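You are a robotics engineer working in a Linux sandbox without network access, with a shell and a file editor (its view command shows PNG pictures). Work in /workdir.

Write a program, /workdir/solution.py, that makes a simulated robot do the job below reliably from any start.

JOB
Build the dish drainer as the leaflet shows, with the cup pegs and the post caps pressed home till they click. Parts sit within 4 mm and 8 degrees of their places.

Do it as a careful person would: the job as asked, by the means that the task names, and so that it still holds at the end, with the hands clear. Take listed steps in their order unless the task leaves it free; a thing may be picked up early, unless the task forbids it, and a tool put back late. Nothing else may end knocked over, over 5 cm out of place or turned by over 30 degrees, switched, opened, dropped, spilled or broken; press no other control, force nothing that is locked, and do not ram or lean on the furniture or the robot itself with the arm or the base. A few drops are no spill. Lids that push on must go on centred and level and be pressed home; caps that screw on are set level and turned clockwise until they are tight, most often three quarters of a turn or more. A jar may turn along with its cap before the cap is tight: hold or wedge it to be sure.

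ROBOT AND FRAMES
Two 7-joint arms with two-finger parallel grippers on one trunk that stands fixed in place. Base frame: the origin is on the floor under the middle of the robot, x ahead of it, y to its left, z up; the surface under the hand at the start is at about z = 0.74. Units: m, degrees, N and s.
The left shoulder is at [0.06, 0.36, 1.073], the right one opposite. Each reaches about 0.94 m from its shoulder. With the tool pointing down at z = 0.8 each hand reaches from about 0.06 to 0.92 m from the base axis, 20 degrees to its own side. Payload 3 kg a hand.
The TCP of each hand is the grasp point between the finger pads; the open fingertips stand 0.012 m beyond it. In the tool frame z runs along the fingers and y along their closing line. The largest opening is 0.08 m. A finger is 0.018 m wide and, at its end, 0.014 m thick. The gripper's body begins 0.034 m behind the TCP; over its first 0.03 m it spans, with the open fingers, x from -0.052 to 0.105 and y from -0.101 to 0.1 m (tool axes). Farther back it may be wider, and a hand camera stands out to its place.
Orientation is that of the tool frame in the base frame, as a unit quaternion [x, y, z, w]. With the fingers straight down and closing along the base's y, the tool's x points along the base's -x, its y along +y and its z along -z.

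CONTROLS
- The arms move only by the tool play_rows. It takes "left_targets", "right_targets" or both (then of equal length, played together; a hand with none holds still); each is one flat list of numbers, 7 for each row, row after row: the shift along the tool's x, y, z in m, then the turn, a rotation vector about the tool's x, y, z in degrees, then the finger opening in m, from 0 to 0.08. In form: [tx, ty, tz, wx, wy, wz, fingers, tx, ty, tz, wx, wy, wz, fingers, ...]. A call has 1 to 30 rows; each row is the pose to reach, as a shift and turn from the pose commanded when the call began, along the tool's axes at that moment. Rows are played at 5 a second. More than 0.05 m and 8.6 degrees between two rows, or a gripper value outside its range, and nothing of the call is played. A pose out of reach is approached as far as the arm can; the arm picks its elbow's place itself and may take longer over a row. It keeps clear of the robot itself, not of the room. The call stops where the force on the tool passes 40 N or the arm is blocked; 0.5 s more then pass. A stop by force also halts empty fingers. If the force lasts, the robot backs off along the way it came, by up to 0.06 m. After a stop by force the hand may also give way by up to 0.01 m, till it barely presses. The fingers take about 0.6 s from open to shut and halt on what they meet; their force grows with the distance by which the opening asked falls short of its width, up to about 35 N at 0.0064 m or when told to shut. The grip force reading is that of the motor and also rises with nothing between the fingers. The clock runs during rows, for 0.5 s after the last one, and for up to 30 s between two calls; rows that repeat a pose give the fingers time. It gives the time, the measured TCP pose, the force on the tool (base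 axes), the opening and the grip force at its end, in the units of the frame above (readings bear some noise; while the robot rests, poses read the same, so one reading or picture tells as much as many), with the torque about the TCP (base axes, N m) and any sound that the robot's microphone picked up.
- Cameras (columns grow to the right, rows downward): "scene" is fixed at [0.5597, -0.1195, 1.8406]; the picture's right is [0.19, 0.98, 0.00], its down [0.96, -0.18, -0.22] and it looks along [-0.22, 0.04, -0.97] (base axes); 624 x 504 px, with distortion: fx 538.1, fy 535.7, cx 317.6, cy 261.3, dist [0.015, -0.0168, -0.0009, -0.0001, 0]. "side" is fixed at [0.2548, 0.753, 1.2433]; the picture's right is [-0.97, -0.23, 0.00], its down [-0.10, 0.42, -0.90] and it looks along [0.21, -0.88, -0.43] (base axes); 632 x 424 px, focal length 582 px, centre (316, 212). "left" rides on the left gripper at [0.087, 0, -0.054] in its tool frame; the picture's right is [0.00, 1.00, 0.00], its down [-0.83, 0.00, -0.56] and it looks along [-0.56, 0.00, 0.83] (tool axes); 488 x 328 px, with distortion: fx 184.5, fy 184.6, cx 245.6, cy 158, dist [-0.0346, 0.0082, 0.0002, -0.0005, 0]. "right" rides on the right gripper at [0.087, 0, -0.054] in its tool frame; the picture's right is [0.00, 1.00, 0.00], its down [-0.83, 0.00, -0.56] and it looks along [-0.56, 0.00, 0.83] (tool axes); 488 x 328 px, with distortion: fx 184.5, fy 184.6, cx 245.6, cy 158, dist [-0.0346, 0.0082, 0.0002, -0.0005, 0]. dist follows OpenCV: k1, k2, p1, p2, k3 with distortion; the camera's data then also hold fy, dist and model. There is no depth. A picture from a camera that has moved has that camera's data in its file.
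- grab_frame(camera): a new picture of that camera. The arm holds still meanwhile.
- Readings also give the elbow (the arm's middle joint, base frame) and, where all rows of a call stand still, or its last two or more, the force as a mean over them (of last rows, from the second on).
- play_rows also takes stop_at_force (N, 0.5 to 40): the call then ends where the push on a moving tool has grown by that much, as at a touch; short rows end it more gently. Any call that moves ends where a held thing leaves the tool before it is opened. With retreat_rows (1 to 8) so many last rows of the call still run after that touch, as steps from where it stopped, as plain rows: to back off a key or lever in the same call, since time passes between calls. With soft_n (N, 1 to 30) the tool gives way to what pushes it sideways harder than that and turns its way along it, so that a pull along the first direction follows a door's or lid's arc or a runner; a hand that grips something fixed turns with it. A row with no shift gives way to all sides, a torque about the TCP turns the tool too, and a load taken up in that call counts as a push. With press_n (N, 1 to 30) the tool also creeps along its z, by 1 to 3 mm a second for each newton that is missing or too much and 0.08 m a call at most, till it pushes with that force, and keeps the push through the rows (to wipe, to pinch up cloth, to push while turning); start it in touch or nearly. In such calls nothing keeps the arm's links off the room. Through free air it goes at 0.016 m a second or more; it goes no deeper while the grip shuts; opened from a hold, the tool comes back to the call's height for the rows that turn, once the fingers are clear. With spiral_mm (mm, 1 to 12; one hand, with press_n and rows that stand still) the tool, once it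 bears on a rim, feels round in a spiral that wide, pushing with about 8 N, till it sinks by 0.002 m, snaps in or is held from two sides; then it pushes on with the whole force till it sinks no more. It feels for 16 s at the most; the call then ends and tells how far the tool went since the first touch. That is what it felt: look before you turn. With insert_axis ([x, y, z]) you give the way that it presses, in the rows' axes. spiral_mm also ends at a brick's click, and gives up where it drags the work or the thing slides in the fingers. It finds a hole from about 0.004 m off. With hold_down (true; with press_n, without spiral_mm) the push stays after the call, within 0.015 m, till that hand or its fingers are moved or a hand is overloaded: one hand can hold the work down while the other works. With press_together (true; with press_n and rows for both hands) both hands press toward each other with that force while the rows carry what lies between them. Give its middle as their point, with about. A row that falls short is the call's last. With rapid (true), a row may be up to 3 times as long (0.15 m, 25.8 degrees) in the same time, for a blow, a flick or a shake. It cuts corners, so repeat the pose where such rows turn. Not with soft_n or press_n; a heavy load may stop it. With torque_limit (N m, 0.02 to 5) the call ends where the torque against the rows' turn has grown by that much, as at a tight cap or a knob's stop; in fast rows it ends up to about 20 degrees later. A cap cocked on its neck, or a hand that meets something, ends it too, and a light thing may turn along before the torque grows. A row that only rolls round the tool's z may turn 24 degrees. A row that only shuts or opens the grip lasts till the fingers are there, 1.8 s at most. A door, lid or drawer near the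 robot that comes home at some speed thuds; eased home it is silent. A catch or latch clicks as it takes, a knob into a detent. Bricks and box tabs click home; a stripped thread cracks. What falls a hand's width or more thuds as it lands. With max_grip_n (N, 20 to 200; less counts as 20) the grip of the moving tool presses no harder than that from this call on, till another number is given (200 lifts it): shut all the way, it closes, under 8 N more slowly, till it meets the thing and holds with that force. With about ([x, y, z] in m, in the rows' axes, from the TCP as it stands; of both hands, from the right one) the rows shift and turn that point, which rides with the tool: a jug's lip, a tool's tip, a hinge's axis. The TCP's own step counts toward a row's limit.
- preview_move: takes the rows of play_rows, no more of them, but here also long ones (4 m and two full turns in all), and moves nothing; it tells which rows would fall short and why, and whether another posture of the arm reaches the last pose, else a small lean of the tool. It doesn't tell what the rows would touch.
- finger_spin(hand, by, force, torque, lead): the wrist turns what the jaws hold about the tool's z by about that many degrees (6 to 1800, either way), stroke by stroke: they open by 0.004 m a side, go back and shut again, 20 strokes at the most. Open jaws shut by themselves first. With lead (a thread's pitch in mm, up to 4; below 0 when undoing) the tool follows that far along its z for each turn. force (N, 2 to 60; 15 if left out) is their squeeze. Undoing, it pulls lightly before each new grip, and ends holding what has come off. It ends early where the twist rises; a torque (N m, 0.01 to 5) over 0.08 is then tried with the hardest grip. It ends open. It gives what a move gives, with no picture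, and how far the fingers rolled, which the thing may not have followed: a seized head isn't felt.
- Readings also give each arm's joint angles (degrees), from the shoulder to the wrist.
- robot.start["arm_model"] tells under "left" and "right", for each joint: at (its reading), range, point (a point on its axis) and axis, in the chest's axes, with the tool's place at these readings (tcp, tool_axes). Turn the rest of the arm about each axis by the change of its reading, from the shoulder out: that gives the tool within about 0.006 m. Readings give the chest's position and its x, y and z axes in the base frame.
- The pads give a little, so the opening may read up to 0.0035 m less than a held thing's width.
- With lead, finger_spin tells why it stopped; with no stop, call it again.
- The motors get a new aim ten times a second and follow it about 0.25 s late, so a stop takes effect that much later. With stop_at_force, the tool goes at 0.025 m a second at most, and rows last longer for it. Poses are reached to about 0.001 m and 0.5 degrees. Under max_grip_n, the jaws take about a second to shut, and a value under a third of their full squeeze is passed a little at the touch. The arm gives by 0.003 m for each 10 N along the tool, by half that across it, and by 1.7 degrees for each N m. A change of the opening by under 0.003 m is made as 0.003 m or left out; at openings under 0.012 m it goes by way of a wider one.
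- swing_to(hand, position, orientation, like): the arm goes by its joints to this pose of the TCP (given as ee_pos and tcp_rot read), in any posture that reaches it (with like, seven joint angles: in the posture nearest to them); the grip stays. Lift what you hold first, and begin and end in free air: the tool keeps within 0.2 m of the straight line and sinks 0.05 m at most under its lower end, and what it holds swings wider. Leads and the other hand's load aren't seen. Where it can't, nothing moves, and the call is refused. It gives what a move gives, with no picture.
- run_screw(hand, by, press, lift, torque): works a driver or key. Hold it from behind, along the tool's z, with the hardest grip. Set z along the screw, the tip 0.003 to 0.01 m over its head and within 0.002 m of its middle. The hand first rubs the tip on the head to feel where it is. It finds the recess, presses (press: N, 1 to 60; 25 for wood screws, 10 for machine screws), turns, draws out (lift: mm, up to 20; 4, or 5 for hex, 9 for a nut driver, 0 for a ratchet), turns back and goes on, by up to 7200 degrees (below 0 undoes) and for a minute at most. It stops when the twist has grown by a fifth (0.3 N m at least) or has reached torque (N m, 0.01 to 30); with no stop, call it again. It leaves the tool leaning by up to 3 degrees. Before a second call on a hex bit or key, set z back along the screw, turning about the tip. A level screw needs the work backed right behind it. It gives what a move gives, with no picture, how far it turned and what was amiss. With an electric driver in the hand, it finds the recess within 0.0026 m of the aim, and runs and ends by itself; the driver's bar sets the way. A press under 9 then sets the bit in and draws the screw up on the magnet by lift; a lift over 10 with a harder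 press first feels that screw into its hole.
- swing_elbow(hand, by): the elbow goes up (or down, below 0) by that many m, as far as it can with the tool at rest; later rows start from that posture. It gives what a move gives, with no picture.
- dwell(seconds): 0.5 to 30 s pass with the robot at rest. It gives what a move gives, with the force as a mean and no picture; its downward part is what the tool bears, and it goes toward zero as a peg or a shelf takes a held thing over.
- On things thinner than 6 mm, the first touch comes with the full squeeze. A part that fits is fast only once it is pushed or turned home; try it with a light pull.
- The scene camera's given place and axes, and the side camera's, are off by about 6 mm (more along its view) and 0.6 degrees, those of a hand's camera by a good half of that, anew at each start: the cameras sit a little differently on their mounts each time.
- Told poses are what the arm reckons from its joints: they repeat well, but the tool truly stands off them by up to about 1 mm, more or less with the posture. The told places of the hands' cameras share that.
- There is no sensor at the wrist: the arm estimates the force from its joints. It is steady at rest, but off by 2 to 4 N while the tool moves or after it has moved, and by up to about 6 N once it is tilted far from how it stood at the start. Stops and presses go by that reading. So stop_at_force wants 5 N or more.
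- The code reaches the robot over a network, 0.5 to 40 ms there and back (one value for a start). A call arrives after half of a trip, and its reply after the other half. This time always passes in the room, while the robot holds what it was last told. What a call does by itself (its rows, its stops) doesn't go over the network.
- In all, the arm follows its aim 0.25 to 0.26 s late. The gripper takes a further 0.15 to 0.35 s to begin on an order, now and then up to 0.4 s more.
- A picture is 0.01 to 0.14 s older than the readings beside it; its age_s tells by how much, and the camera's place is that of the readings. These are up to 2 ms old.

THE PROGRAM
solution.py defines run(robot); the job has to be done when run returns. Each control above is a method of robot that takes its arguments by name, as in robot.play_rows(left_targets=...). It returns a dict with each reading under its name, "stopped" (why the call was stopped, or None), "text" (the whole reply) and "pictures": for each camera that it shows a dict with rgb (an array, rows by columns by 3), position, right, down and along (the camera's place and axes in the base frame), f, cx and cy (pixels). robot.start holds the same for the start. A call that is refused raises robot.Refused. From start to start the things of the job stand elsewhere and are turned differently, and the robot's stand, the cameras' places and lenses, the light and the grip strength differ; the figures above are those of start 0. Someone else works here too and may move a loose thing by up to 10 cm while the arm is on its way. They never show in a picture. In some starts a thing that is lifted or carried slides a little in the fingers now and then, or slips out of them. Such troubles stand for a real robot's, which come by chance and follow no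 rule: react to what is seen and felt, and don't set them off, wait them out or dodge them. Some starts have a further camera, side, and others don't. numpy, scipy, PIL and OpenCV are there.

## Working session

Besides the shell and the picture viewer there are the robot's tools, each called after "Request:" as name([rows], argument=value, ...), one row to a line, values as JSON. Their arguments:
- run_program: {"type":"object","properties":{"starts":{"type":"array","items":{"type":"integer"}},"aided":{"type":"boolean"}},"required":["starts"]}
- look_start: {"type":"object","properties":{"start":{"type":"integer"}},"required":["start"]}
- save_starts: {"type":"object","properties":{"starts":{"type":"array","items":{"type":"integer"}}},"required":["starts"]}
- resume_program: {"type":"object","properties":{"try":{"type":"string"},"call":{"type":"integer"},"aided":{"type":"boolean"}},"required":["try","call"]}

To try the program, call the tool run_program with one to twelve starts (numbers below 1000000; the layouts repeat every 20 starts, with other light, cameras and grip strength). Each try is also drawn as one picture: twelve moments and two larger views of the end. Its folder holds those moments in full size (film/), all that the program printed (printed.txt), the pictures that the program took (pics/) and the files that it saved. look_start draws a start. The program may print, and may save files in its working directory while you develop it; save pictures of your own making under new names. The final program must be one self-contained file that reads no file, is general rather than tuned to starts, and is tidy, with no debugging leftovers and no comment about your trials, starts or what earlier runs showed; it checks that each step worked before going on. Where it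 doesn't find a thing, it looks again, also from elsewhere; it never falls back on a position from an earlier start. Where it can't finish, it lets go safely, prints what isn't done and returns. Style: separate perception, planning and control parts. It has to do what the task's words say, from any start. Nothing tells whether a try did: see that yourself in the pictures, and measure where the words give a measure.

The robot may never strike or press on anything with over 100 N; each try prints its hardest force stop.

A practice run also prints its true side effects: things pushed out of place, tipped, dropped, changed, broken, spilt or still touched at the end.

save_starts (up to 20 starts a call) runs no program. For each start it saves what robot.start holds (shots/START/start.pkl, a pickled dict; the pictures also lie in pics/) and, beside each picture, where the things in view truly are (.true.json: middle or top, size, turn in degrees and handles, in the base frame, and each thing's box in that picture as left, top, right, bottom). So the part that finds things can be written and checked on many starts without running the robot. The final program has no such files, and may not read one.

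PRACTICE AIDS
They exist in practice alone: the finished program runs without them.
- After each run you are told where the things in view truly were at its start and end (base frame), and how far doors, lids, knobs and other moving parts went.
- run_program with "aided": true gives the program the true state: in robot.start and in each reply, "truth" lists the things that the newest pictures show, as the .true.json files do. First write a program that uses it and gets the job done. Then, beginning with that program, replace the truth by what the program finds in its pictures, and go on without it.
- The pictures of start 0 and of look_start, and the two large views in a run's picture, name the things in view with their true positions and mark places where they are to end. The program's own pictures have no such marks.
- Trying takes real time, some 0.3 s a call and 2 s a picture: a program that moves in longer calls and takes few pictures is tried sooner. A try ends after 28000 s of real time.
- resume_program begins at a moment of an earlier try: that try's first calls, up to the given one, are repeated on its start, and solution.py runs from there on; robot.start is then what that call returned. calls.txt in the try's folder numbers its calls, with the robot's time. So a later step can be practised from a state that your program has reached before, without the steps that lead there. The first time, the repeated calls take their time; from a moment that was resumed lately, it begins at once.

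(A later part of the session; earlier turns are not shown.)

```bash
cd /workdir; cat dev/p2*
```

```text
# ---------------------------------------------------------------------------
# Perception
# ---------------------------------------------------------------------------

Fit = namedtuple("Fit", "pose support count")

# How far a thing may be off a guess: its shift in m and its turn in degrees.
FLAT = np.array([0.02, 0.02, 1e-5, 1e-3, 1e-3, 10.0])
ROUND = np.array([0.02, 0.02, 1e-5, 1e-3, 1e-3, 1e-3])
LOOSE = np.array([0.02, 0.02, 0.006, 0.7, 0.7, 5.0])
SEATED = np.array([0.001, 0.001, 0.0005, 2.0, 2.0, 1.0])
GAMMA = 2.2
TABLE_AREA = (0.14, 0.96, -0.82, 0.58)
CELL = 0.01


class View:
    """A picture with its camera; opening is that of the fingers which stand in it, if any."""

    def __init__(self, picture, mount=np.eye(4), opening=None):
        axes = np.column_stack([picture["right"], picture["down"], picture["along"]])
        self.told = np.eye(4)
        self.told[:3, :3] = Rotation.from_matrix(axes).as_matrix()
        self.told[:3, 3] = picture["position"]
        self.rgb = picture["rgb"].astype(np.float32)
        self.light = (self.rgb / 255) ** GAMMA
        self.size = np.array(self.rgb.shape[1::-1])
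        self.focal = np.array([picture["f"], picture.get("fy", picture["f"])])
        self.centre = np.array([picture["cx"], picture["cy"]])
        self.distortion = picture.get("dist", np.zeros(5))
        self.opening = opening
        self.remount(mount)

    def remount(self, mount):
        self.frame = self.told @ mount
        self.eye = self.frame[:3, 3]
        self.free = np.zeros(self.rgb.shape[:2], np.uint8)
        self.free[4:-4, 4:-4] = 1
        if self.opening is not None:
            palm = np.array([[-0.02, -0.1, -0.04], [0.019, 0.1, -0.034]])
            for box in [*finger_boxes(self.opening), palm]:
                self.paint(self.free, carry(self.tool, list(itertools.product(*box.T))), 0)

    @property
    def tool(self):
        return self.told @ inverse(CAMERA)

    def project(self, points, frame=None):
        frame = self.frame if frame is None else frame
        local = (points - frame[:3, 3]) @ frame[:3, :3]
        flat = np.clip(local[..., :2] / np.maximum(local[..., 2:], 1e-4), -3, 3)
        x, y = flat[..., 0], flat[..., 1]
        k1, k2, p1, p2, k3 = self.distortion
        r2 = np.minimum(x * x + y * y, 4)
        gain = 1 + r2 * (k1 + r2 * (k2 + r2 * k3))
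        bent = np.stack([x * gain + 2 * p1 * x * y + p2 * (r2 + 2 * x * x),
                         y * gain + p1 * (r2 + 2 * y * y) + 2 * p2 * x * y], -1)
        return bent * self.focal + self.centre

    def depth(self, points):
        return (points - self.eye) @ self.frame[:3, 2]

    def merit(self, points):
        """How well it shows the ground at these points: pixels to a mm, less for a slanting look."""
        rays = self.eye - points
        distance = np.linalg.norm(rays, axis=-1)
        return self.focal[0] * MM / distance * (rays[..., 2] / distance) ** 3

    def paint(self, image, solid, value):
        """Fill the outline of a convex solid, with a small margin."""
        solid = solid[self.depth(solid) > 0.005]
        if len(solid):
            hull = cv2.convexHull(np.round(self.project(solid)).astype(np.int32))
            cv2.fillConvexPoly(image, hull, value)
            cv2.polylines(image, [hull], True, value, 3)

    def cover(self, solids):
        """For each pixel, the depth of the nearest of these solids."""
        nearest = np.where(self.free, np.inf, -np.inf).astype(np.float32)
        for solid in solids:
            layer = np.full(nearest.shape, np.inf, np.float32)
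            self.paint(layer, solid, float(self.depth(solid).min()))
            np.minimum(nearest, layer, out=nearest)
        return nearest

    def sees(self, points, cover):
        pixels = np.clip(np.round(self.project(points)), 0, self.size - 1).astype(int)
        depth = self.depth(points)
        return (depth > 0.02) & (cover[pixels[:, 1], pixels[:, 0]] > depth - 0.01)

    def sample(self, pixels, image=None):
        image = self.rgb if image is None else image
        return cv2.remap(image, pixels.astype(np.float32), None, cv2.INTER_CUBIC)

    def visible_edges(self, shape, place, cover):
        """The model's edge points in view, with their pixels and inward normals in the picture."""
        edges = shape.edges(carry(inverse(place), self.eye))
        edges = chosen(edges, self.sees(carry(place, edges.points), cover))
        pixels = self.project(carry(place, edges.points))
        along = self.project(carry(place, edges.points + edges.along * 1e-4)) - pixels
        inward = self.project(carry(place, edges.points + edges.inward * 1e-4)) - pixels
        normals = unit(along[:, ::-1] * [1, -1])
        return edges, pixels, normals * np.where((normals * inward).sum(1, keepdims=True) < 0, -1, 1)


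def contrast(inner, outer, cue):
    """How strongly the colours on the two sides speak for an edge of this kind."""
    step = inner - outer
    signed = np.einsum("n...c,nc->n...", step, CUES[cue])
    unsigned = np.sqrt((step ** 2).mean(-1))
    is_any = (cue == ANY).reshape(-1, *[1] * (signed.ndim - 1))
    return np.where(is_any, unsigned, signed)


def trace(view, pixels, normals, cue, reach):
    """Along each normal: the offset of the best edge in pixels, and whether it is a clear one."""
    steps = np.arange(-reach - 1, reach + 1.01, 0.25)
    light = view.sample(pixels[:, None] + steps[:, None] * normals[:, None], view.light)
    level = np.maximum(light.mean((1, 2)), 1e-4)
    response = contrast(light[:, 6:], light[:, :-6], cue) / (GAMMA * level[:, None])
    steps = steps[3:-3]
    peaks = np.zeros(response.shape, bool)
    peaks[:, 1:-1] = (response[:, 1:-1] >= response[:, :-2]) & (response[:, 1:-1] > response[:, 2:])
    ranked = np.where(peaks, response * np.exp(-0.5 * (steps / reach) ** 2), -np.inf)
    best, rows = np.clip(ranked.argmax(1), 1, len(steps) - 2), np.arange(len(pixels))
    before, peak, after = (response[rows, best + k] for k in (-1, 0, 1))
    offsets = steps[best] + 0.125 * (before - after) / np.minimum(before - 2 * peak + after, -1e-9)
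    clear = peaks[rows, best] & (peak > 0.03 + 0.01 / level ** (1 / GAMMA))
    return np.where(clear, offsets, 0.0), clear


def adjust(residuals, values, spread):
    """One robust Gauss-Newton step on pixel residuals, with a prior that draws the values to zero."""
    now = residuals(values)
    slopes = np.stack([residuals(values + step) - now for step in np.diag(spread) * 1e-3], 1) * 1e3
    change = np.zeros(len(values))
    for scale in (2.0, 1.0, 0.5, 0.4, 0.4):
        weights = 4 / (1 + ((now + slopes @ change) / scale) ** 2)
        normal = slopes.T @ (slopes * weights[:, None]) + np.eye(len(values))
        change = -np.linalg.solve(normal, slopes.T @ (weights * now) + values / spread)
    return values + change * spread


def match(view, shape, place, cover, reach):
    """Model points, their normals, the edge pixels found for them, and the count of points tried."""
    edges, pixels, normals = view.visible_edges(shape, place, cover)
    if not len(pixels):
        return edges.points, normals, pixels, 0
    offsets, clear = trace(view, pixels, normals, edges.cue, reach)
    found = pixels + offsets[:, None] * normals
    return edges.points[clear], normals[clear], found[clear], len(pixels)


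def freed(shape):
    """The spread for a standing thing whose height is measured too."""
    return (FLAT if shape.symmetry else ROUND) + (0, 0, 0.001, 0, 0, 0)


def about(height, change):
    return pose(z=height) @ change @ pose(z=-height)


def nudges(turns=(0,), heights=(0,)):
    return [pose(z=height, yaw=turn) for turn in turns for height in heights]


def leanings(shape):
    """The ways in which a part may lean in its holes."""
    return [pose(roll=lean) for lean in ((0, -2.5, 2.5, -5, 5) if shape is HOOP else (0,))]


def lattice(*lines):
    return np.array(list(itertools.product(*lines)))


def scan(views, covers, shape, guesses, shifts=np.zeros((1, 3))):
    """The guess, and its shift along its own axes, that puts the most contrast on the model's edges."""
    best_score, best = -np.inf, guesses[0]
    for place in guesses:
        total, count = np.zeros(len(shifts)), 10
        for view, cover in zip(views, covers):
            edges, _, normals = view.visible_edges(shape, place, cover)
            if len(normals):
                keep = slice(None, None, 1 + len(normals) * len(views) // 200)
                edges, normals = chosen(edges, keep), normals[keep, None]
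                pixels = view.project(carry(place, edges.points[:, None] + shifts))
                inner, outer = view.sample(pixels + 0.8 * normals), view.sample(pixels - 0.8 * normals)
                strength = contrast(inner, outer, edges.cue) / (20 + (inner + outer).mean(-1) / 2)
                total, count = total + np.tanh(3 * strength).sum(0), count + len(normals)
        if total.max() / count > best_score:
            best_score, best = total.max() / count, place @ pose(*shifts[total.argmax()])
    return best


def fit(views, shape, guess, spread=None, solids=(), radius=0.0, variants=None, pivot=0.0):
    """Refine a pose on the pictures' edges. Support is the share of visible edge that agrees.

    The search takes in level shifts up to the radius and the given variants of the guess.
    The thing turns about the point that lies at the pivot's height.
    """
    if not views:
        return Fit(guess, 0.0, 0)
    if spread is None:
        spread = FLAT if shape.symmetry else ROUND
    solids = [solid for solid in solids if solid[:, 2].max() > guess[2, 3] + 0.02]
    covers = [view.cover(solids) for view in views]
    if radius or variants:
        pixel = np.linalg.norm(guess[:3, 3] - views[0].eye) / views[0].focal[0]
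        line = np.unique(spaced(-radius, radius, np.clip(0.7 * pixel, 0.0006, 0.002)))
        shifts = lattice(line, line, [0])
        shifts = shifts[np.linalg.norm(shifts, axis=1) <= radius]
        guess = scan(views[:1], covers, shape, [guess @ variant for variant in variants or nudges()], shifts)

    def place(trial):
        return guess @ about(pivot, twist(trial))

    def residuals(trial):
        return np.concatenate([((view.project(carry(place(trial), points)) - found) * normals).sum(1)
                               for view, (points, normals, found, _) in zip(views, matches)])

    values = np.zeros(6)
    for reach in (2.5, 1.5, 1.25, 1.25):
        matches = [match(view, shape, place(values), cover, reach) for view, cover in zip(views, covers)]
        values = adjust(residuals, values, spread)
    tried = sum(entry[3] for entry in matches)
    return Fit(place(values), (np.abs(residuals(values)) < 0.8).sum() / max(tried, 1), tried)


def fit_held(view, shape, held, least=-0.003, most=0.0):
    """A held part's pose in the tool frame, if it has swung between the pads or slid down this far."""
    handling = HANDLING[shape]
    swings = spaced(-handling.swing, handling.swing, 1.2) if handling.swing else [0]
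    slides = spaced(least, most, 0.0015) if most else [0]
    variants = [about(handling.height, pose(z=-slide, roll=swing)) for slide in slides for swing in swings]
    spread = np.array([1e-4, 3e-4, 0.002 if most else 1e-4, handling.swing / 4 + 0.01, 0.01, 0.01])
    found = fit([view], shape, view.tool @ held, spread, variants=variants, pivot=handling.height)
    return found._replace(pose=inverse(view.tool) @ found.pose)


def table_grid(step, z, area=TABLE_AREA):
    x0, x1, y0, y1 = area
    return np.stack(np.broadcast_arrays(np.arange(x0, x1, step)[:, None], np.arange(y0, y1, step), z), -1)


def slope_map(views, masks, grid, cue):
    """Which way, and how clearly, the cue rises at the points of a level grid."""
    slopes, weights = 0, 1e-5
    for view, mask in zip(views, masks):
        pixels = view.project(grid)
        valid = cv2.erode(view.sample(pixels, mask), np.ones((3, 3))) * (view.depth(grid) > 0.02)
        weight = valid * view.merit(grid) ** 2
        colours = cv2.GaussianBlur(view.sample(pixels), (0, 0), 0.6)
        slope = np.stack(np.gradient(colours @ CUES[cue]))
        slopes = slopes + slope * weight / (np.linalg.norm(slope, axis=0) + 2 + 0.04 * colours.mean(-1))
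        weights = weights + weight
    return (slopes / weights).astype(np.float32)


def spot(views, mark, heights, most, area=TABLE_AREA, solids=()):
    """Level poses at which a mark shows, the clearest first; what the solids hide is left out."""
    radii = np.linalg.norm(mark.points[:, :2], axis=1)
    step = 0.004 if radii.max() > 0.1 else 0.002
    half, signs = int(radii.max() / step) + 2, np.where(mark.cue == mark.cue[0], 1, -1)[:, None]
    kernels = {}
    for turn in np.arange(-90, 90, max(2, 0.15 / radii.max())) if np.ptp(radii) > 0.005 else [0]:
        cells = np.round(carry(pose(yaw=turn), mark.points)[:, :2] / step).astype(int) + half
        kernels[turn] = np.zeros((2 * half + 1, 2 * half + 1, 2), np.float32)
        np.add.at(kernels[turn], tuple(cells.T), (carry(pose(yaw=turn), mark.inward) * signs)[:, :2] / len(cells))
    masks = [(view.cover(solids) == np.inf).astype(np.uint8) for view in views]
    ground = table_grid(step, TABLE, area)
    best, levels_and_turns = np.full(ground.shape[:2], -np.inf), np.zeros((*ground.shape[:2], 2))
    for height in heights:
        slopes = slope_map(views, masks, ground + (0, 0, height), mark.cue[0])
        for turn, kernel in kernels.items():
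            score = sum(cv2.filter2D(slopes[k], -1, kernel[..., k], borderType=cv2.BORDER_CONSTANT) for k in (0, 1))
            levels_and_turns[score > best] = TABLE + height, turn
            np.maximum(best, score, out=best)
    rows, columns = np.nonzero((best > 0.15) & (best >= cv2.dilate(best, np.ones((9, 9)))))
    order = np.argsort(-best[rows, columns])[:most]
    if _LAST.get('v'): print(np.round(best[rows, columns][order], 2))  # DEBUG
    return [pose(*ground[i, j, :2], *levels_and_turns[i, j]) for i, j in zip(rows[order], columns[order])]


def spot_standing(views, shape, most):
    """Rough poses of a thing that stands on the table."""
    return [at_height(place, TABLE) for place in spot(views, shape.mark, [shape.mark.points[0, 2]], most)]


def fit_fallen(views, shape, guess, solids):
    """Refine the pose of a part that may lie in any way."""
    spread = np.array([0.003, 0.003, 0.003, 4, 4, 4 if shape.symmetry else 1e-3])
    return fit(views, shape, guess, spread, solids, pivot=shape.height / 2)


def follow_sign(views, shape, sign, mark, solids):
    """Fit a fallen part, starting from the pose at which its mark showed."""
    covers, spine = [view.cover(solids) for view in views], mark
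    fine = np.array([-2.5, 0, 2.5]) * np.ptp(sign.tilts) / 112
    for model, turns, tilts, spins, slide in ((sign.core, sign.turns, sign.tilts, [0], sign.slide),
                                              (sign.core, fine / 2, fine, [0], 0.003),
                                              (shape, [0], [0], sign.spins, 0.001)):
        guesses = [spine @ pose(0, 0, 0, *angles) @ inverse(sign.spine) for angles in lattice(turns, tilts, spins)]
        shifts = lattice(spaced(-slide, slide, 0.002), (-0.0012, 0, 0.0012), (-0.0025, 0, 0.0025))
        spine = scan(views, covers, model, guesses, shifts @ sign.spine[:3, :3].T) @ sign.spine
    return fit_fallen(views, shape, spine @ inverse(sign.spine), solids)


def upright(frame):
    return pose(*frame[:3, 3], heading(frame))


def find_base(view, support=0.55):
    guesses = [guess @ pose(yaw=turn) for guess in spot_standing([view], BASE, 2) for turn in (0, 180)]
    variants = nudges((-1.5, 0, 1.5), (-0.008, 0, 0.008))
    fits = [fit([view], BASE, guess, LOOSE, (), 0.012, variants) for guess in guesses]
    best = max(fits, key=lambda found: found.support * found.count, default=None)
    return best.pose if best and best.support > support else None


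def calibrate(views, base):
    """The camera's true seat on its hand and the base's pose, from several views; None if they disagree."""
    spread = np.r_[[0.004] * 3, [0.5] * 3, 0.02, 0.02, 0.003, 1e-3, 1e-3, 10, [0.0003] * 3 * len(views)]
    values = np.zeros(len(spread))
    for radius, variants in ((0.014, nudges((-1, 0, 1), spaced(-0.012, 0.012, 0.006))), (0.004, nudges())):
        place = base @ twist(values[6:12])
        singles = [fit([view], BASE, place, LOOSE, (), radius, variants) for view in views]
        bar = max(0.4, 0.75 * max(single.support for single in singles))
        matches = [(view, *match(view, BASE, single.pose, view.cover(()), 1.25)[:3])
                   for view, single in zip(views, singles) if single.support > bar]
        if len(matches) < 3:
            return None

        def residuals(trial):
            mount, place = twist(trial[:6]), base @ twist(trial[6:12])
            return np.concatenate([
                ((view.project(carry(place, points) + slack, view.told @ mount) - found) * normals).sum(1)
                for (view, points, normals, found), slack in zip(matches, trial[12:].reshape(-1, 3))])

        for _ in range(4):
            values = adjust(residuals, values, spread)
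        for view in views:
            view.remount(twist(values[:6]))
    if np.abs(values[12:]).max() > 0.0015:
        return None
    return twist(values[:6]), base @ twist(values[6:12])


def wood_mask(view, base):
    """Which pixels show the table's wood: its hue is learnt round the base, and grey on the base."""
    logs = np.log(cv2.GaussianBlur(view.rgb, (0, 0), 1.0) + 6)
    hue = logs[..., 0] - logs[..., 2]
    cover, learnt = view.cover(()), []
    for ring in (square_edge(270, 420, 0, ANY), square_edge(140, 300, 8, ANY)):
        points = carry(base, ring.points)
        points = points[view.sees(points, cover)]
        if len(points) < 20:
            return None
        learnt.append(view.sample(view.project(points)[None], hue))
    wood, grey = np.percentile(learnt[0], 70), np.median(learnt[1])
    return cv2.medianBlur((hue > grey + 0.6 * (wood - grey)).astype(np.uint8), 3) * view.free


def map_table(views, base):
    """The table's outline, and how high something may stand on each cell of its grid.

    Space is empty wherever some camera sees wood through it.
    """
    masks = [(view, mask) for view in views if (mask := wood_mask(view, base)) is not None]
    heights = np.zeros(table_grid(CELL, 0).shape[:2])
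    standing = np.ones(heights.shape, bool)
    for height in np.arange(0, 0.3, CELL):
        grid = table_grid(CELL, TABLE + height)
        empty = np.any([(view.sample(view.project(grid), mask) > 0) & (view.depth(grid) > 0.02)
                        for view, mask in masks], 0)
        if height == 0:
            _, labels, sizes, _ = cv2.connectedComponentsWithStats(empty.astype(np.uint8), connectivity=4)
            top = labels == 1 + sizes[1:, cv2.CC_STAT_AREA].argmax()
            hull = cv2.convexHull(np.argwhere(top)[:, ::-1].astype(np.int32))
            inside = cv2.fillConvexPoly(np.zeros(heights.shape, np.uint8), hull, 1)
            standing &= cv2.erode(inside, np.ones((5, 5))) > 0
        standing &= ~empty
        heights[standing] = height + CELL
    return inside > 0, heights
```

```bash
cd /workdir; cat dev/p3*
```

```text
def best_views(views, place, count=2):
    """The views that show a place most sharply."""
    point = place[None, :3, 3]
    views = [view for view in views if view.sees(point, view.cover(()))[0]]
    return sorted(views, key=lambda view: -view.merit(point[0]))[:count]


class Thing:
    def __init__(self, shape, place):
        self.shape, self.pose = shape, place

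    @property
    def tops(self):
        return carry(self.pose, self.shape.tops)

    def overlaps(self, others):
        """Whether it shares ground with any of the others."""
        if any(other.shape is self.shape and apart(self.pose, other.pose) < 0.02 for other in others):
            return True
        ground = cKDTree(np.concatenate([other.tops[:, :2] for other in others]))
        return (ground.query(self.tops[::3, :2])[0] < 0.005).mean() > 0.3


class World:
    """What is known of the table: the base, the racks, the loose parts, the built ones (with their
    poses on the base), and the highest that other things, the clutter, may stand."""

    def __init__(self, base):
        self.base, self.racks, self.loose = base, [], []
        self.built = {}
        self.table, self.clutter = None, np.zeros((0, 3))

    def slot(self, shape, index):
        """Where a part is to go; rails and caps follow the pins of the posts as these were measured."""
        place = ON_BASE[shape][index]
        posts = {RAIL: (index, index + 2), CAP: (index,)}.get(shape, ())
        if posts and all((POST, post) in self.built for post in posts):
            pins = np.array([carry(self.built[POST, post], [0, 0, POST.height]) for post in posts])
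            x, y, _ = pins[-1] - pins[0]
            place = pose(*pins.mean(0)[:2], place[2, 3], -np.degrees(np.arctan2(x, y)))
        return self.base @ place

    def open_slots(self, shape):
        return [index for index in range(len(ON_BASE[shape])) if (shape, index) not in self.built]

    def parts(self, shape):
        return [part for part in self.loose if part.shape is shape]

    def things(self, *left_out):
        fitted = [Thing(shape, self.base @ place) for (shape, _), place in self.built.items()]
        loose = [part for part in self.loose if part not in left_out]
        return [Thing(BASE, self.base)] + self.racks + fitted + loose

    def solids(self, *left_out):
        return [carry(thing.pose, solid) for thing in self.things(*left_out) for solid in thing.shape.solids]

    def tops(self, *left_out):
        return np.concatenate([thing.tops for thing in self.things(*left_out)])

    def at_step(self, shape):
        """The world as it will be when the parts of this shape are due."""
        later, done = copy.copy(self), ORDER[:ORDER.index(shape)]
        later.loose = [part for part in self.loose if part.shape not in done]
        later.built = {(kind, index): place for kind in done for index, place in enumerate(ON_BASE[kind])}
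        return later

    def cells(self, points):
        cells = np.round((points[:, :2] - TABLE_AREA[::2]) / CELL).astype(int)
        return tuple(np.clip(cells, 0, np.array(self.table.shape) - 1).T)

    def on_table(self, points):
        return self.table[self.cells(points)]

    def candidates(self, views, shape):
        """Fits for a thing that stands on the table, the best first."""
        known, solids, fits = self.things(), self.solids(), []
        variants = nudges((-1.5, 0, 1.5)) if shape.symmetry else nudges()
        for guess in spot_standing(views, shape, 20 if shape.symmetry else 60):
            near = best_views(views, shifted(guess, z=shape.height))
            if near and not Thing(shape, guess).overlaps(known):
                fits.append(fit(near, shape, guess, None, solids, 0.006, variants))
        return sorted((found for found in fits if found.count > 30), key=lambda found: -found.support)

    def find_racks(self, views):
        """Find each rack together with the parts that stand in it."""
        plates = [found.pose @ pose(yaw=turn) for found in self.candidates(views, RACK)[:6] for turn in (0, 180)]
        for kinds in ((HOOP,), (PEG, POST)):
            rack = stocked_rack(*kinds)
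            fits = [fit(best_views(views, plate, 3), rack, plate, radius=0.005) for plate in plates]
            best = max(fits, key=lambda found: found.support, default=None)
            note('rack', best, [round(float(f.support), 2) for f in fits])  # DEBUG
            if best and best.support > 0.66 and not self.parts(kinds[0]):
                self.racks.append(Thing(RACK, best.pose))
                self.loose += [Thing(kind, best.pose @ place) for kind in kinds for place in IN_RACK[kind]]

    def find_parts(self, views, shape):
        """Find the parts of this shape that are still missed."""
        for found in self.candidates(views, shape):
            part = Thing(shape, found.pose)
            if len(self.parts(shape)) < len(self.open_slots(shape)) and found.support > 0.65:
                if not part.overlaps(self.things()) and self.on_table(part.pose[None, :3, 3])[0]:
                    note(shape.name, found)  # DEBUG
                    self.loose.append(part)

    def missing(self):
        return [shape for shape in ORDER if len(self.parts(shape)) < len(self.open_slots(shape))]

    def survey(self, views):
        self.table, heights = map_table(views, self.base)
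        if len(self.racks) < 2:
            self.find_racks(views)
        for shape in self.missing():
            if shape.mark:
                self.find_parts(views, shape)
        grid = table_grid(CELL, TABLE + heights)
        known = cKDTree(self.tops(*self.parts(CAP))[:, :2]).query(grid[..., :2])[0] < 0.03
        self.clutter = grid[~known & (heights > 0.035)]
```

```bash
cd /workdir; cat dev/p4* dev/p5*
```

```text
# ---------------------------------------------------------------------------
# Planning
# ---------------------------------------------------------------------------

SIDES = {"left": 1, "right": -1}
LEANS = (0, 10, -10, 20, -20, 30, -30)
EASY, HARD = 3.0, 5.0
LANE = ((0, 0.24), (-0.15, 0.22), (-0.15, 0.1), (-0.15, -0.03), (-0.15, -0.22), (0, -0.25))

# A way for the hand to stand on a part: its turn about the part's axis, and the fingers' opening.
Stand = namedtuple("Stand", "cost turn opening")
Plan = namedtuple("Plan", "cost side part grip take put")
NO_STAND = Stand(np.inf, 0, 0)


def shoulder(side):
    return np.array([0.06, 0.36 * SIDES[side], 1.073])


def bearing(side, tool):
    x, y, _ = tool[:3, 3] - shoulder(side)
    return np.degrees(np.arctan2(y, x))


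def tool_angles(side, tool):
    """The tool's yaw, counted within the wrist's range, and its pitch and roll."""
    yaw, pitch, roll = Rotation.from_matrix((tool @ DOWN)[:3, :3]).as_euler("ZYX", degrees=True)
    middle = bearing(side, tool) - 45 * SIDES[side]
    return np.array([middle + wrap(yaw - middle), pitch, roll])


def wrist(side, tool):
    """The middle of the wrist, which lies behind the hand and toward the shoulder."""
    behind = carry(tool, [0, 0, -0.21])
    toward = shoulder(side) - behind
    return behind + 0.088 * unit(toward - tool[:3, 2] * (toward @ tool[:3, 2]))


def stretch(side, tool):
    return np.linalg.norm(wrist(side, tool) - shoulder(side))


def strain(side, tool):
    """How awkward a pose is for the arm; infinite if it is out of reach."""
    yaw, towards = tool_angles(side, tool)[0], bearing(side, tool)
    near, far = stretch(side, tool), stretch(side, shifted(tool, z=0.12))
    if abs(yaw - towards + 45 * SIDES[side]) > 150 or near < 0.205 or max(near, far) > 0.71:
        return np.inf
    return abs(yaw - towards / 3) / 90 + max(0.24 - near, far - 0.66, 0) * 50


def within_reach(side, tool):
    """The pose, drawn toward the shoulder or away from it as far as the arm needs."""
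    out = pose(yaw=bearing(side, tool))[:3, 0] * 0.01
    while stretch(side, tool) > 0.69:
        tool = shifted(tool, *-out)
    while stretch(side, tool) < 0.23:
        tool = shifted(tool, *out)
    return tool


def viewpoint(side, x, y, height, yaw=0, pitch=0):
    """The tool's pose that puts its camera at this height over a place on the table."""
    tool = pose(x, y, TABLE + height, yaw, pitch) @ DOWN @ pose(*-CAMERA[:3, 3])
    return within_reach(side, tool)


def grip_on(shape, lean):
    """The tool's pose on a part; a leaning hand grips higher, to keep its fingertips off the ground."""
    handling = HANDLING[shape]
    height = handling.height + 0.009 * abs(np.sin(np.radians(lean)))
    return pose(z=height, yaw=handling.yaw, pitch=lean) @ DOWN


def gripping(place, grip):
    """The tool's pose for this grip on a part that may lean a little: the hand does not lean with it."""
    tool = upright(place) @ grip
    tool[:3, 3] = carry(place, grip[:3, 3])
    return tool


def settled(held, grip):
    """A part's pose in the tool frame once the pads have centred it and squared it up."""
    off = difference(np.eye(4), inverse(held @ grip))
    return inverse(grip @ pose(off[0], 0, off[2], pitch=off[4]))


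def gap(boxes, tool, tops):
    """The least room between these boxes of the hand and the points, on its way straight down."""
    offsets = carry(inverse(tool), tops)[:, None] - boxes.mean(1)
    halves = (boxes[:, 1] - boxes[:, 0]) / 2
    down = -tool[2, :3]
    level = np.cross([0, 1, 0], down)
    ahead = np.abs(offsets @ level) - halves @ np.abs(level)
    aside = np.abs(offsets[..., 1]) - halves[:, 1]
    below = (offsets * np.sign(down) - halves)[..., ::2].max(-1)
    return np.maximum.reduce([ahead, aside, below]).min(initial=1.0)


def hand_room(side, tool, tops):
    lowest = (carry(tool, HAND.mean(1))[:, 2] - (HAND[:, 1] - HAND[:, 0]) / 2 @ np.abs(tool[2, :3])).min()
    tops = tops[tops[:, 2] > lowest - 0.015]
    to_wrist = wrist(side, tool) - tops
    to_wrist[:, 2] = np.maximum(to_wrist[:, 2], 0)
    return min(lowest - TABLE, gap(HAND, tool, tops), np.linalg.norm(to_wrist, axis=1).min(initial=1.0) - 0.075)


def crowding(side, tool, width, tops, clutter):
    """The cost of coming straight down to a pose, and the best opening for it.

    The clutter's heights are only upper bounds, so the hand may cut into them, at a price.
    """
    room = hand_room(side, tool, tops)
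    if room < 0.003:
        return np.inf, 0
    room = min(room, hand_room(side, tool, clutter) - CELL / 2)
    if room < -0.02:
        return np.inf, 0
    tops = np.r_[tops, clutter]
    tops = tops[np.linalg.norm(tops[:, :2] - tool[:2, 3], axis=1) < width / 2 + 0.05]
    choices = []
    for slack, cost in ((0.007, 0), (0.005, 0.3), (0.0035, 0.7), (0.0025, 1.4)):
        free = gap(finger_boxes(width + 2 * slack), tool, tops)
        choices.append((cost + max(0.005 - free, 0) * 500 if free > 0.001 else np.inf, width + 2 * slack))
    cost, opening = min(choices)
    return cost + max(0.015 - room, 0) * 200, opening


def best_stand(side, shape, place, grip, tops, clutter, barred=()):
    tops, clutter = (points[np.linalg.norm(points[:, :2] - place[:2, 3], axis=1) < 0.26] for points in (tops, clutter))
    tools = {turn: place @ pose(yaw=turn) @ grip for turn in range(0, 360, shape.symmetry or (5 if shape is CAP else 15))}
    best = NO_STAND
    for cost, turn in sorted((strain(side, tool), turn) for turn, tool in tools.items()):
        if cost >= best.cost:
            break
        if any(side == other and np.abs(tools[turn] - tool).max() < 0.02 for other, tool in barred):
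            continue
        more, opening = crowding(side, tools[turn], HANDLING[shape].width, tops, clutter)
        best = min(best, Stand(cost + more, turn, opening))
    return best


def plan_move(world, parts, target, barred=()):
    """The best part, arm and grasp for bringing one of these parts to the target; None if none does."""
    shape, best = parts[0].shape, None
    around = {part: world.tops(part) for part in parts}
    there = world.tops(*parts) if len(parts) == 1 else world.tops()
    clutter = world.clutter if target[2, 3] < TABLE + 0.005 else world.clutter[:0]
    for lean in LEANS:
        grip, cost = grip_on(shape, lean), abs(lean) / 10
        for side in SIDES:
            if best and best.cost <= cost:
                return best
            put = best_stand(side, shape, target, grip, there, clutter, barred)
            for part in parts if put.cost < np.inf else ():
                take = best_stand(side, shape, upright(part.pose), grip, around[part], world.clutter, barred)
                if cost + put.cost + take.cost < (best.cost if best else np.inf):
                    best = Plan(cost + put.cost + take.cost, side, part, grip, take, put)
    return best


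def cost_to_take(world, part, place, leans=LEANS):
    """How hard it would be to pick the part up, if it stood at this place."""
    tops, best = world.tops(part), np.inf
    for lean in leans:
        for side in SIDES if best > abs(lean) / 10 else ():
            stand = best_stand(side, part.shape, place, grip_on(part.shape, lean), tops, world.clutter)
            best = min(best, stand.cost + abs(lean) / 10)
    return best


def free_places(world, part, radius):
    """Poses on the bare table where the part has room, the nearest first."""
    ground = cKDTree(np.r_[world.tops(part), world.clutter][:, :2])
    outline = part.shape.tops[:: 1 + len(part.shape.tops) // 80]
    here = at_height(upright(part.pose), TABLE)
    turns = (0, wrap(heading(world.base) - heading(here), 180)) if part.shape is RAIL else (0,)
    steps = (0.005, 0.02) if part.shape is RAIL else (0.02, 0.02)
    shifts = itertools.product(*(spaced(-radius, radius, step) for step in steps))
    for x, y in sorted(shifts, key=lambda shift: np.hypot(*shift)):
        for turn in turns:
            place = shifted(here, x, y) @ pose(yaw=turn)
            points = carry(place, outline)
            if world.on_table(points).all() and ground.query(points[:, :2])[0].min() > 0.012:
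                yield place


def plan_setting_aside(world, part, suits, radius):
    """The nearest free place that suits, and the move there."""
    if cost_to_take(world, part, upright(part.pose)) < np.inf:
        for place in itertools.islice(filter(suits, free_places(world, part, radius)), 30):
            plan = plan_move(world, [part], place)
            if plan:
                return plan, place
    return None


def plan_clearing(world):
    """The next move for a loose part that the growing drainer would put out of the hands' reach."""
    for part in world.parts(RAIL) + world.parts(CAP):
        later = world.at_step(part.shape)
        if part.shape is RAIL:
            later.loose = [other for other in later.loose if other.shape is not RAIL]
        cost = cost_to_take(later, part, upright(part.pose))
        if cost > HARD and cost > cost_to_take(world, part, upright(part.pose)) + 1:
            move = plan_making_room(world, part)
            if move:
                return move
    return None


def plan_making_room(world, part):
    """Set the part aside, or else first a part that takes up the room for it."""
    def handy(scene, item, radius):
        later = scene.at_step(item.shape)
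        return plan_setting_aside(scene, item, lambda place: cost_to_take(later, item, place, (0,)) < EASY, radius)

    move = handy(world, part, 0.1)
    for other in world.parts(RAIL) + world.parts(CAP):
        if move is None and other is not part and cKDTree(part.tops).query(other.tops)[0].min() < 0.08:
            scene = copy.copy(world)
            scene.loose = [item for item in world.loose if item is not other]
            wish = handy(scene, part, 0.1)
            if wish:
                scene.loose = world.loose + [Thing(part.shape, wish[1])]
                move = handy(scene, other, 0.2)
    return move or handy(world, part, 0.3)


def plan_relay(world, part, target):
    """A move to a place from which one arm can bring the part to the target."""
    def suits(place):
        scene, moved = copy.copy(world), Thing(part.shape, place)
        scene.loose = [moved if item is part else item for item in world.loose]
        return cost_to_take(scene, moved, place, (0,)) < EASY and plan_move(scene, [moved], target) is not None

    return plan_setting_aside(world, part, suits, 0.3)


def track(corners):
    """Points 1 cm apart along a level way."""
    legs = zip(corners, corners[1:])
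    return np.concatenate([a + np.outer(spaced(0, 1, CELL / (np.linalg.norm(b - a) + 1e-6)), b - a) for a, b in legs])


def cruising_height(world, tools, load):
    """The TCP's height at which the hand, and the load's points on it, clear all under these poses."""
    tops = np.r_[world.tops(), world.clutter]
    ground = np.full(world.table.shape, TABLE, np.float32)
    np.maximum.at(ground, world.cells(tops), tops[:, 2])
    ground = cv2.dilate(ground, np.ones((5, 5)))
    carried = np.r_[HAND_POINTS, load]
    points = np.concatenate([carry(at_height(tool, 0), carried) for tool in tools])
    return (ground[world.cells(points)] - points[:, 2]).max() + 0.03


def plan_route(world, side, start, end):
    """The corners of a way for a load: round tall things, among which a fallen part is out of reach."""
    tops = np.r_[world.tops(), world.clutter]
    tall = cKDTree(tops[tops[:, 2] > TABLE + 0.06, :2])
    facing = pose(*world.base[:2, 3], 1.0, wrap(heading(world.base), 180))
    lane = [facing @ pose(x, y) @ DOWN for x, y in LANE]
    lane = [tool[:2, 3] for tool in lane if 0.22 < stretch(side, tool) < 0.66]
    detours = [lane[first:last][::way] for first in range(len(lane)) for last in range(first, len(lane) + 1)
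               for way in (1, -1)]

    def cost(corners):
        points = track(corners)
        return (1 + 5 * np.clip(2 - tall.query(points)[0] / 0.04, 0, 1)).sum()

    return min(([start[:2, 3], *detour, end[:2, 3]] for detour in detours), key=cost)


# ---------------------------------------------------------------------------
# Control
# ---------------------------------------------------------------------------

class Trouble(Exception):
    """A step did not work."""


class Lost(Trouble):
    """A part is not where it was thought to be."""


class Dropped(Trouble):
    """A part has left the fingers."""


class Arm:
    """One arm. Its poses are those that its camera's data give, which are the most exact."""

    def __init__(self, robot, side):
        self.robot, self.side = robot, side
        self.mount, self.bias, self.clicks, self.load = np.eye(4), np.zeros(3), 0, None
        self.read(robot.start)
        self.aim, self.opening = self.tool, min(self.width, 0.08)

    def read(self, reply):
        self.tool = np.eye(4)
        self.tool[:3, :3] = Rotation.from_quat(reply[f"{self.side}_tcp_rot"]).as_matrix()
        self.tool[:3, 3] = reply[f"{self.side}_ee_pos"] + self.bias
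        self.width = reply[f"{self.side}_gripper_width"]
        self.force = np.array(reply[f"{self.side}_contact_force"])  # DEBUG
        self.stopped = reply.get("stopped")
        _LAST.update(time=reply.get("time"))  # DEBUG
        heard = [line for line in reply.get("text", "").splitlines() if line.startswith("heard")]
        self.clicks += any("snap" in line or "click" in line for line in heard)
        if heard or self.stopped: note('   !', self.side, heard, (self.stopped or '').split(';')[0].replace('the force on the tool changed by as much as was asked', 'F'), self.tool, self.force)  # DEBUG

    def check_load(self):
        if self.load and (self.width < 0.004 or "left the tool" in (self.stopped or "")):
            self.load = None
            raise Dropped("a part slipped out of the fingers")

    def look(self):
        reply = self.robot.grab_frame(camera=self.side)
        view = View(reply["pictures"][self.side], self.mount, self.width)
        self.bias = self.bias + view.tool[:3, 3] - self.tool[:3, 3]
        self.aim = self.tool = view.tool
        keep(reply, self.side, self)  # DEBUG
        return view

    def rows(self, poses):
        rows = [np.r_[difference(self.aim, goal), self.opening] for goal in poses]
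        return {f"{self.side}_targets": np.concatenate(rows).tolist()}

    def play(self, poses, **options):
        """Play these poses; False if the call was stopped."""
        debug_drop(self, poses, options)  # DEBUG
        self.read(self.robot.play_rows(**self.rows(poses), **options))
        self.aim = self.tool if self.stopped else poses[-1]
        self.check_load()
        return not self.stopped

    def way(self, start, end, step=0.045, turn=8.0):
        """Poses along a straight line, turning the way that the wrist's range allows."""
        first, last = (np.r_[tool[:3, 3], tool_angles(self.side, tool)] for tool in (start, end))
        change = last - first
        count = int(max(np.linalg.norm(change[:3]) / step, np.linalg.norm(change[3:]) / turn)) + 1
        return [pose(*(first + change * k / count)) @ DOWN for k in range(1, count + 1)]

    def path(self, *corners, step=0.045):
        return [tool for start, end in zip(corners, corners[1:]) for tool in self.way(start, end, step)]

    def move(self, *goals, step=0.045, **options):
        """Go through the goals in free air; False if the arm was stopped or fell short."""
        poses = self.path(self.aim, *goals, step=step) + [goals[-1]]
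        for first in range(0, len(poses), 30):
            if not self.play(poses[first:first + 30], **options):
                return False
            error = difference(self.aim, self.tool)
            if np.linalg.norm(error[:3]) > 0.006 or np.linalg.norm(error[3:]) > 2:
                note('   short', self.side, self.aim, error * [1e3, 1e3, 1e3, 1, 1, 1])  # DEBUG
                self.aim = self.tool
                return False
        return True

    def creep(self, goal):
        """Go slowly to the goal, among things; False if the hand touched one."""
        return self.move(goal, step=0.008, stop_at_force=8)

    def lift(self, height, step=0.045):
        self.move(shifted(self.aim, z=height), step=step)

    def push(self, z, force):
        """Go slowly down to this height, or until the tool bears with this force."""
        poses = self.way(self.aim, at_height(self.aim, z), 0.0025)
        for first in range(0, len(poses), 25):
            if not self.play(poses[first:first + 25], stop_at_force=force):
                break
        note('   push', round(z, 4), self.tool, self.force)  # DEBUG
        if not self.stopped:
            self.play([at_height(self.aim, self.tool[2, 3])] * 2)

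    def feel_round(self):
        """Search in a spiral for the hole that the held part has missed."""
        down = (self.aim[:3, :3].T @ [0, 0, -1]).tolist()
        self.play([self.aim] * 10, press_n=10, spiral_mm=4, insert_axis=down)
        self.aim = self.tool

    def grip(self):
        self.opening = 0.0
        self.play([self.aim] * 3)

    def release(self, opening):
        self.opening, self.load = min(opening, 0.08), None
        self.play([self.aim] * 3)
```

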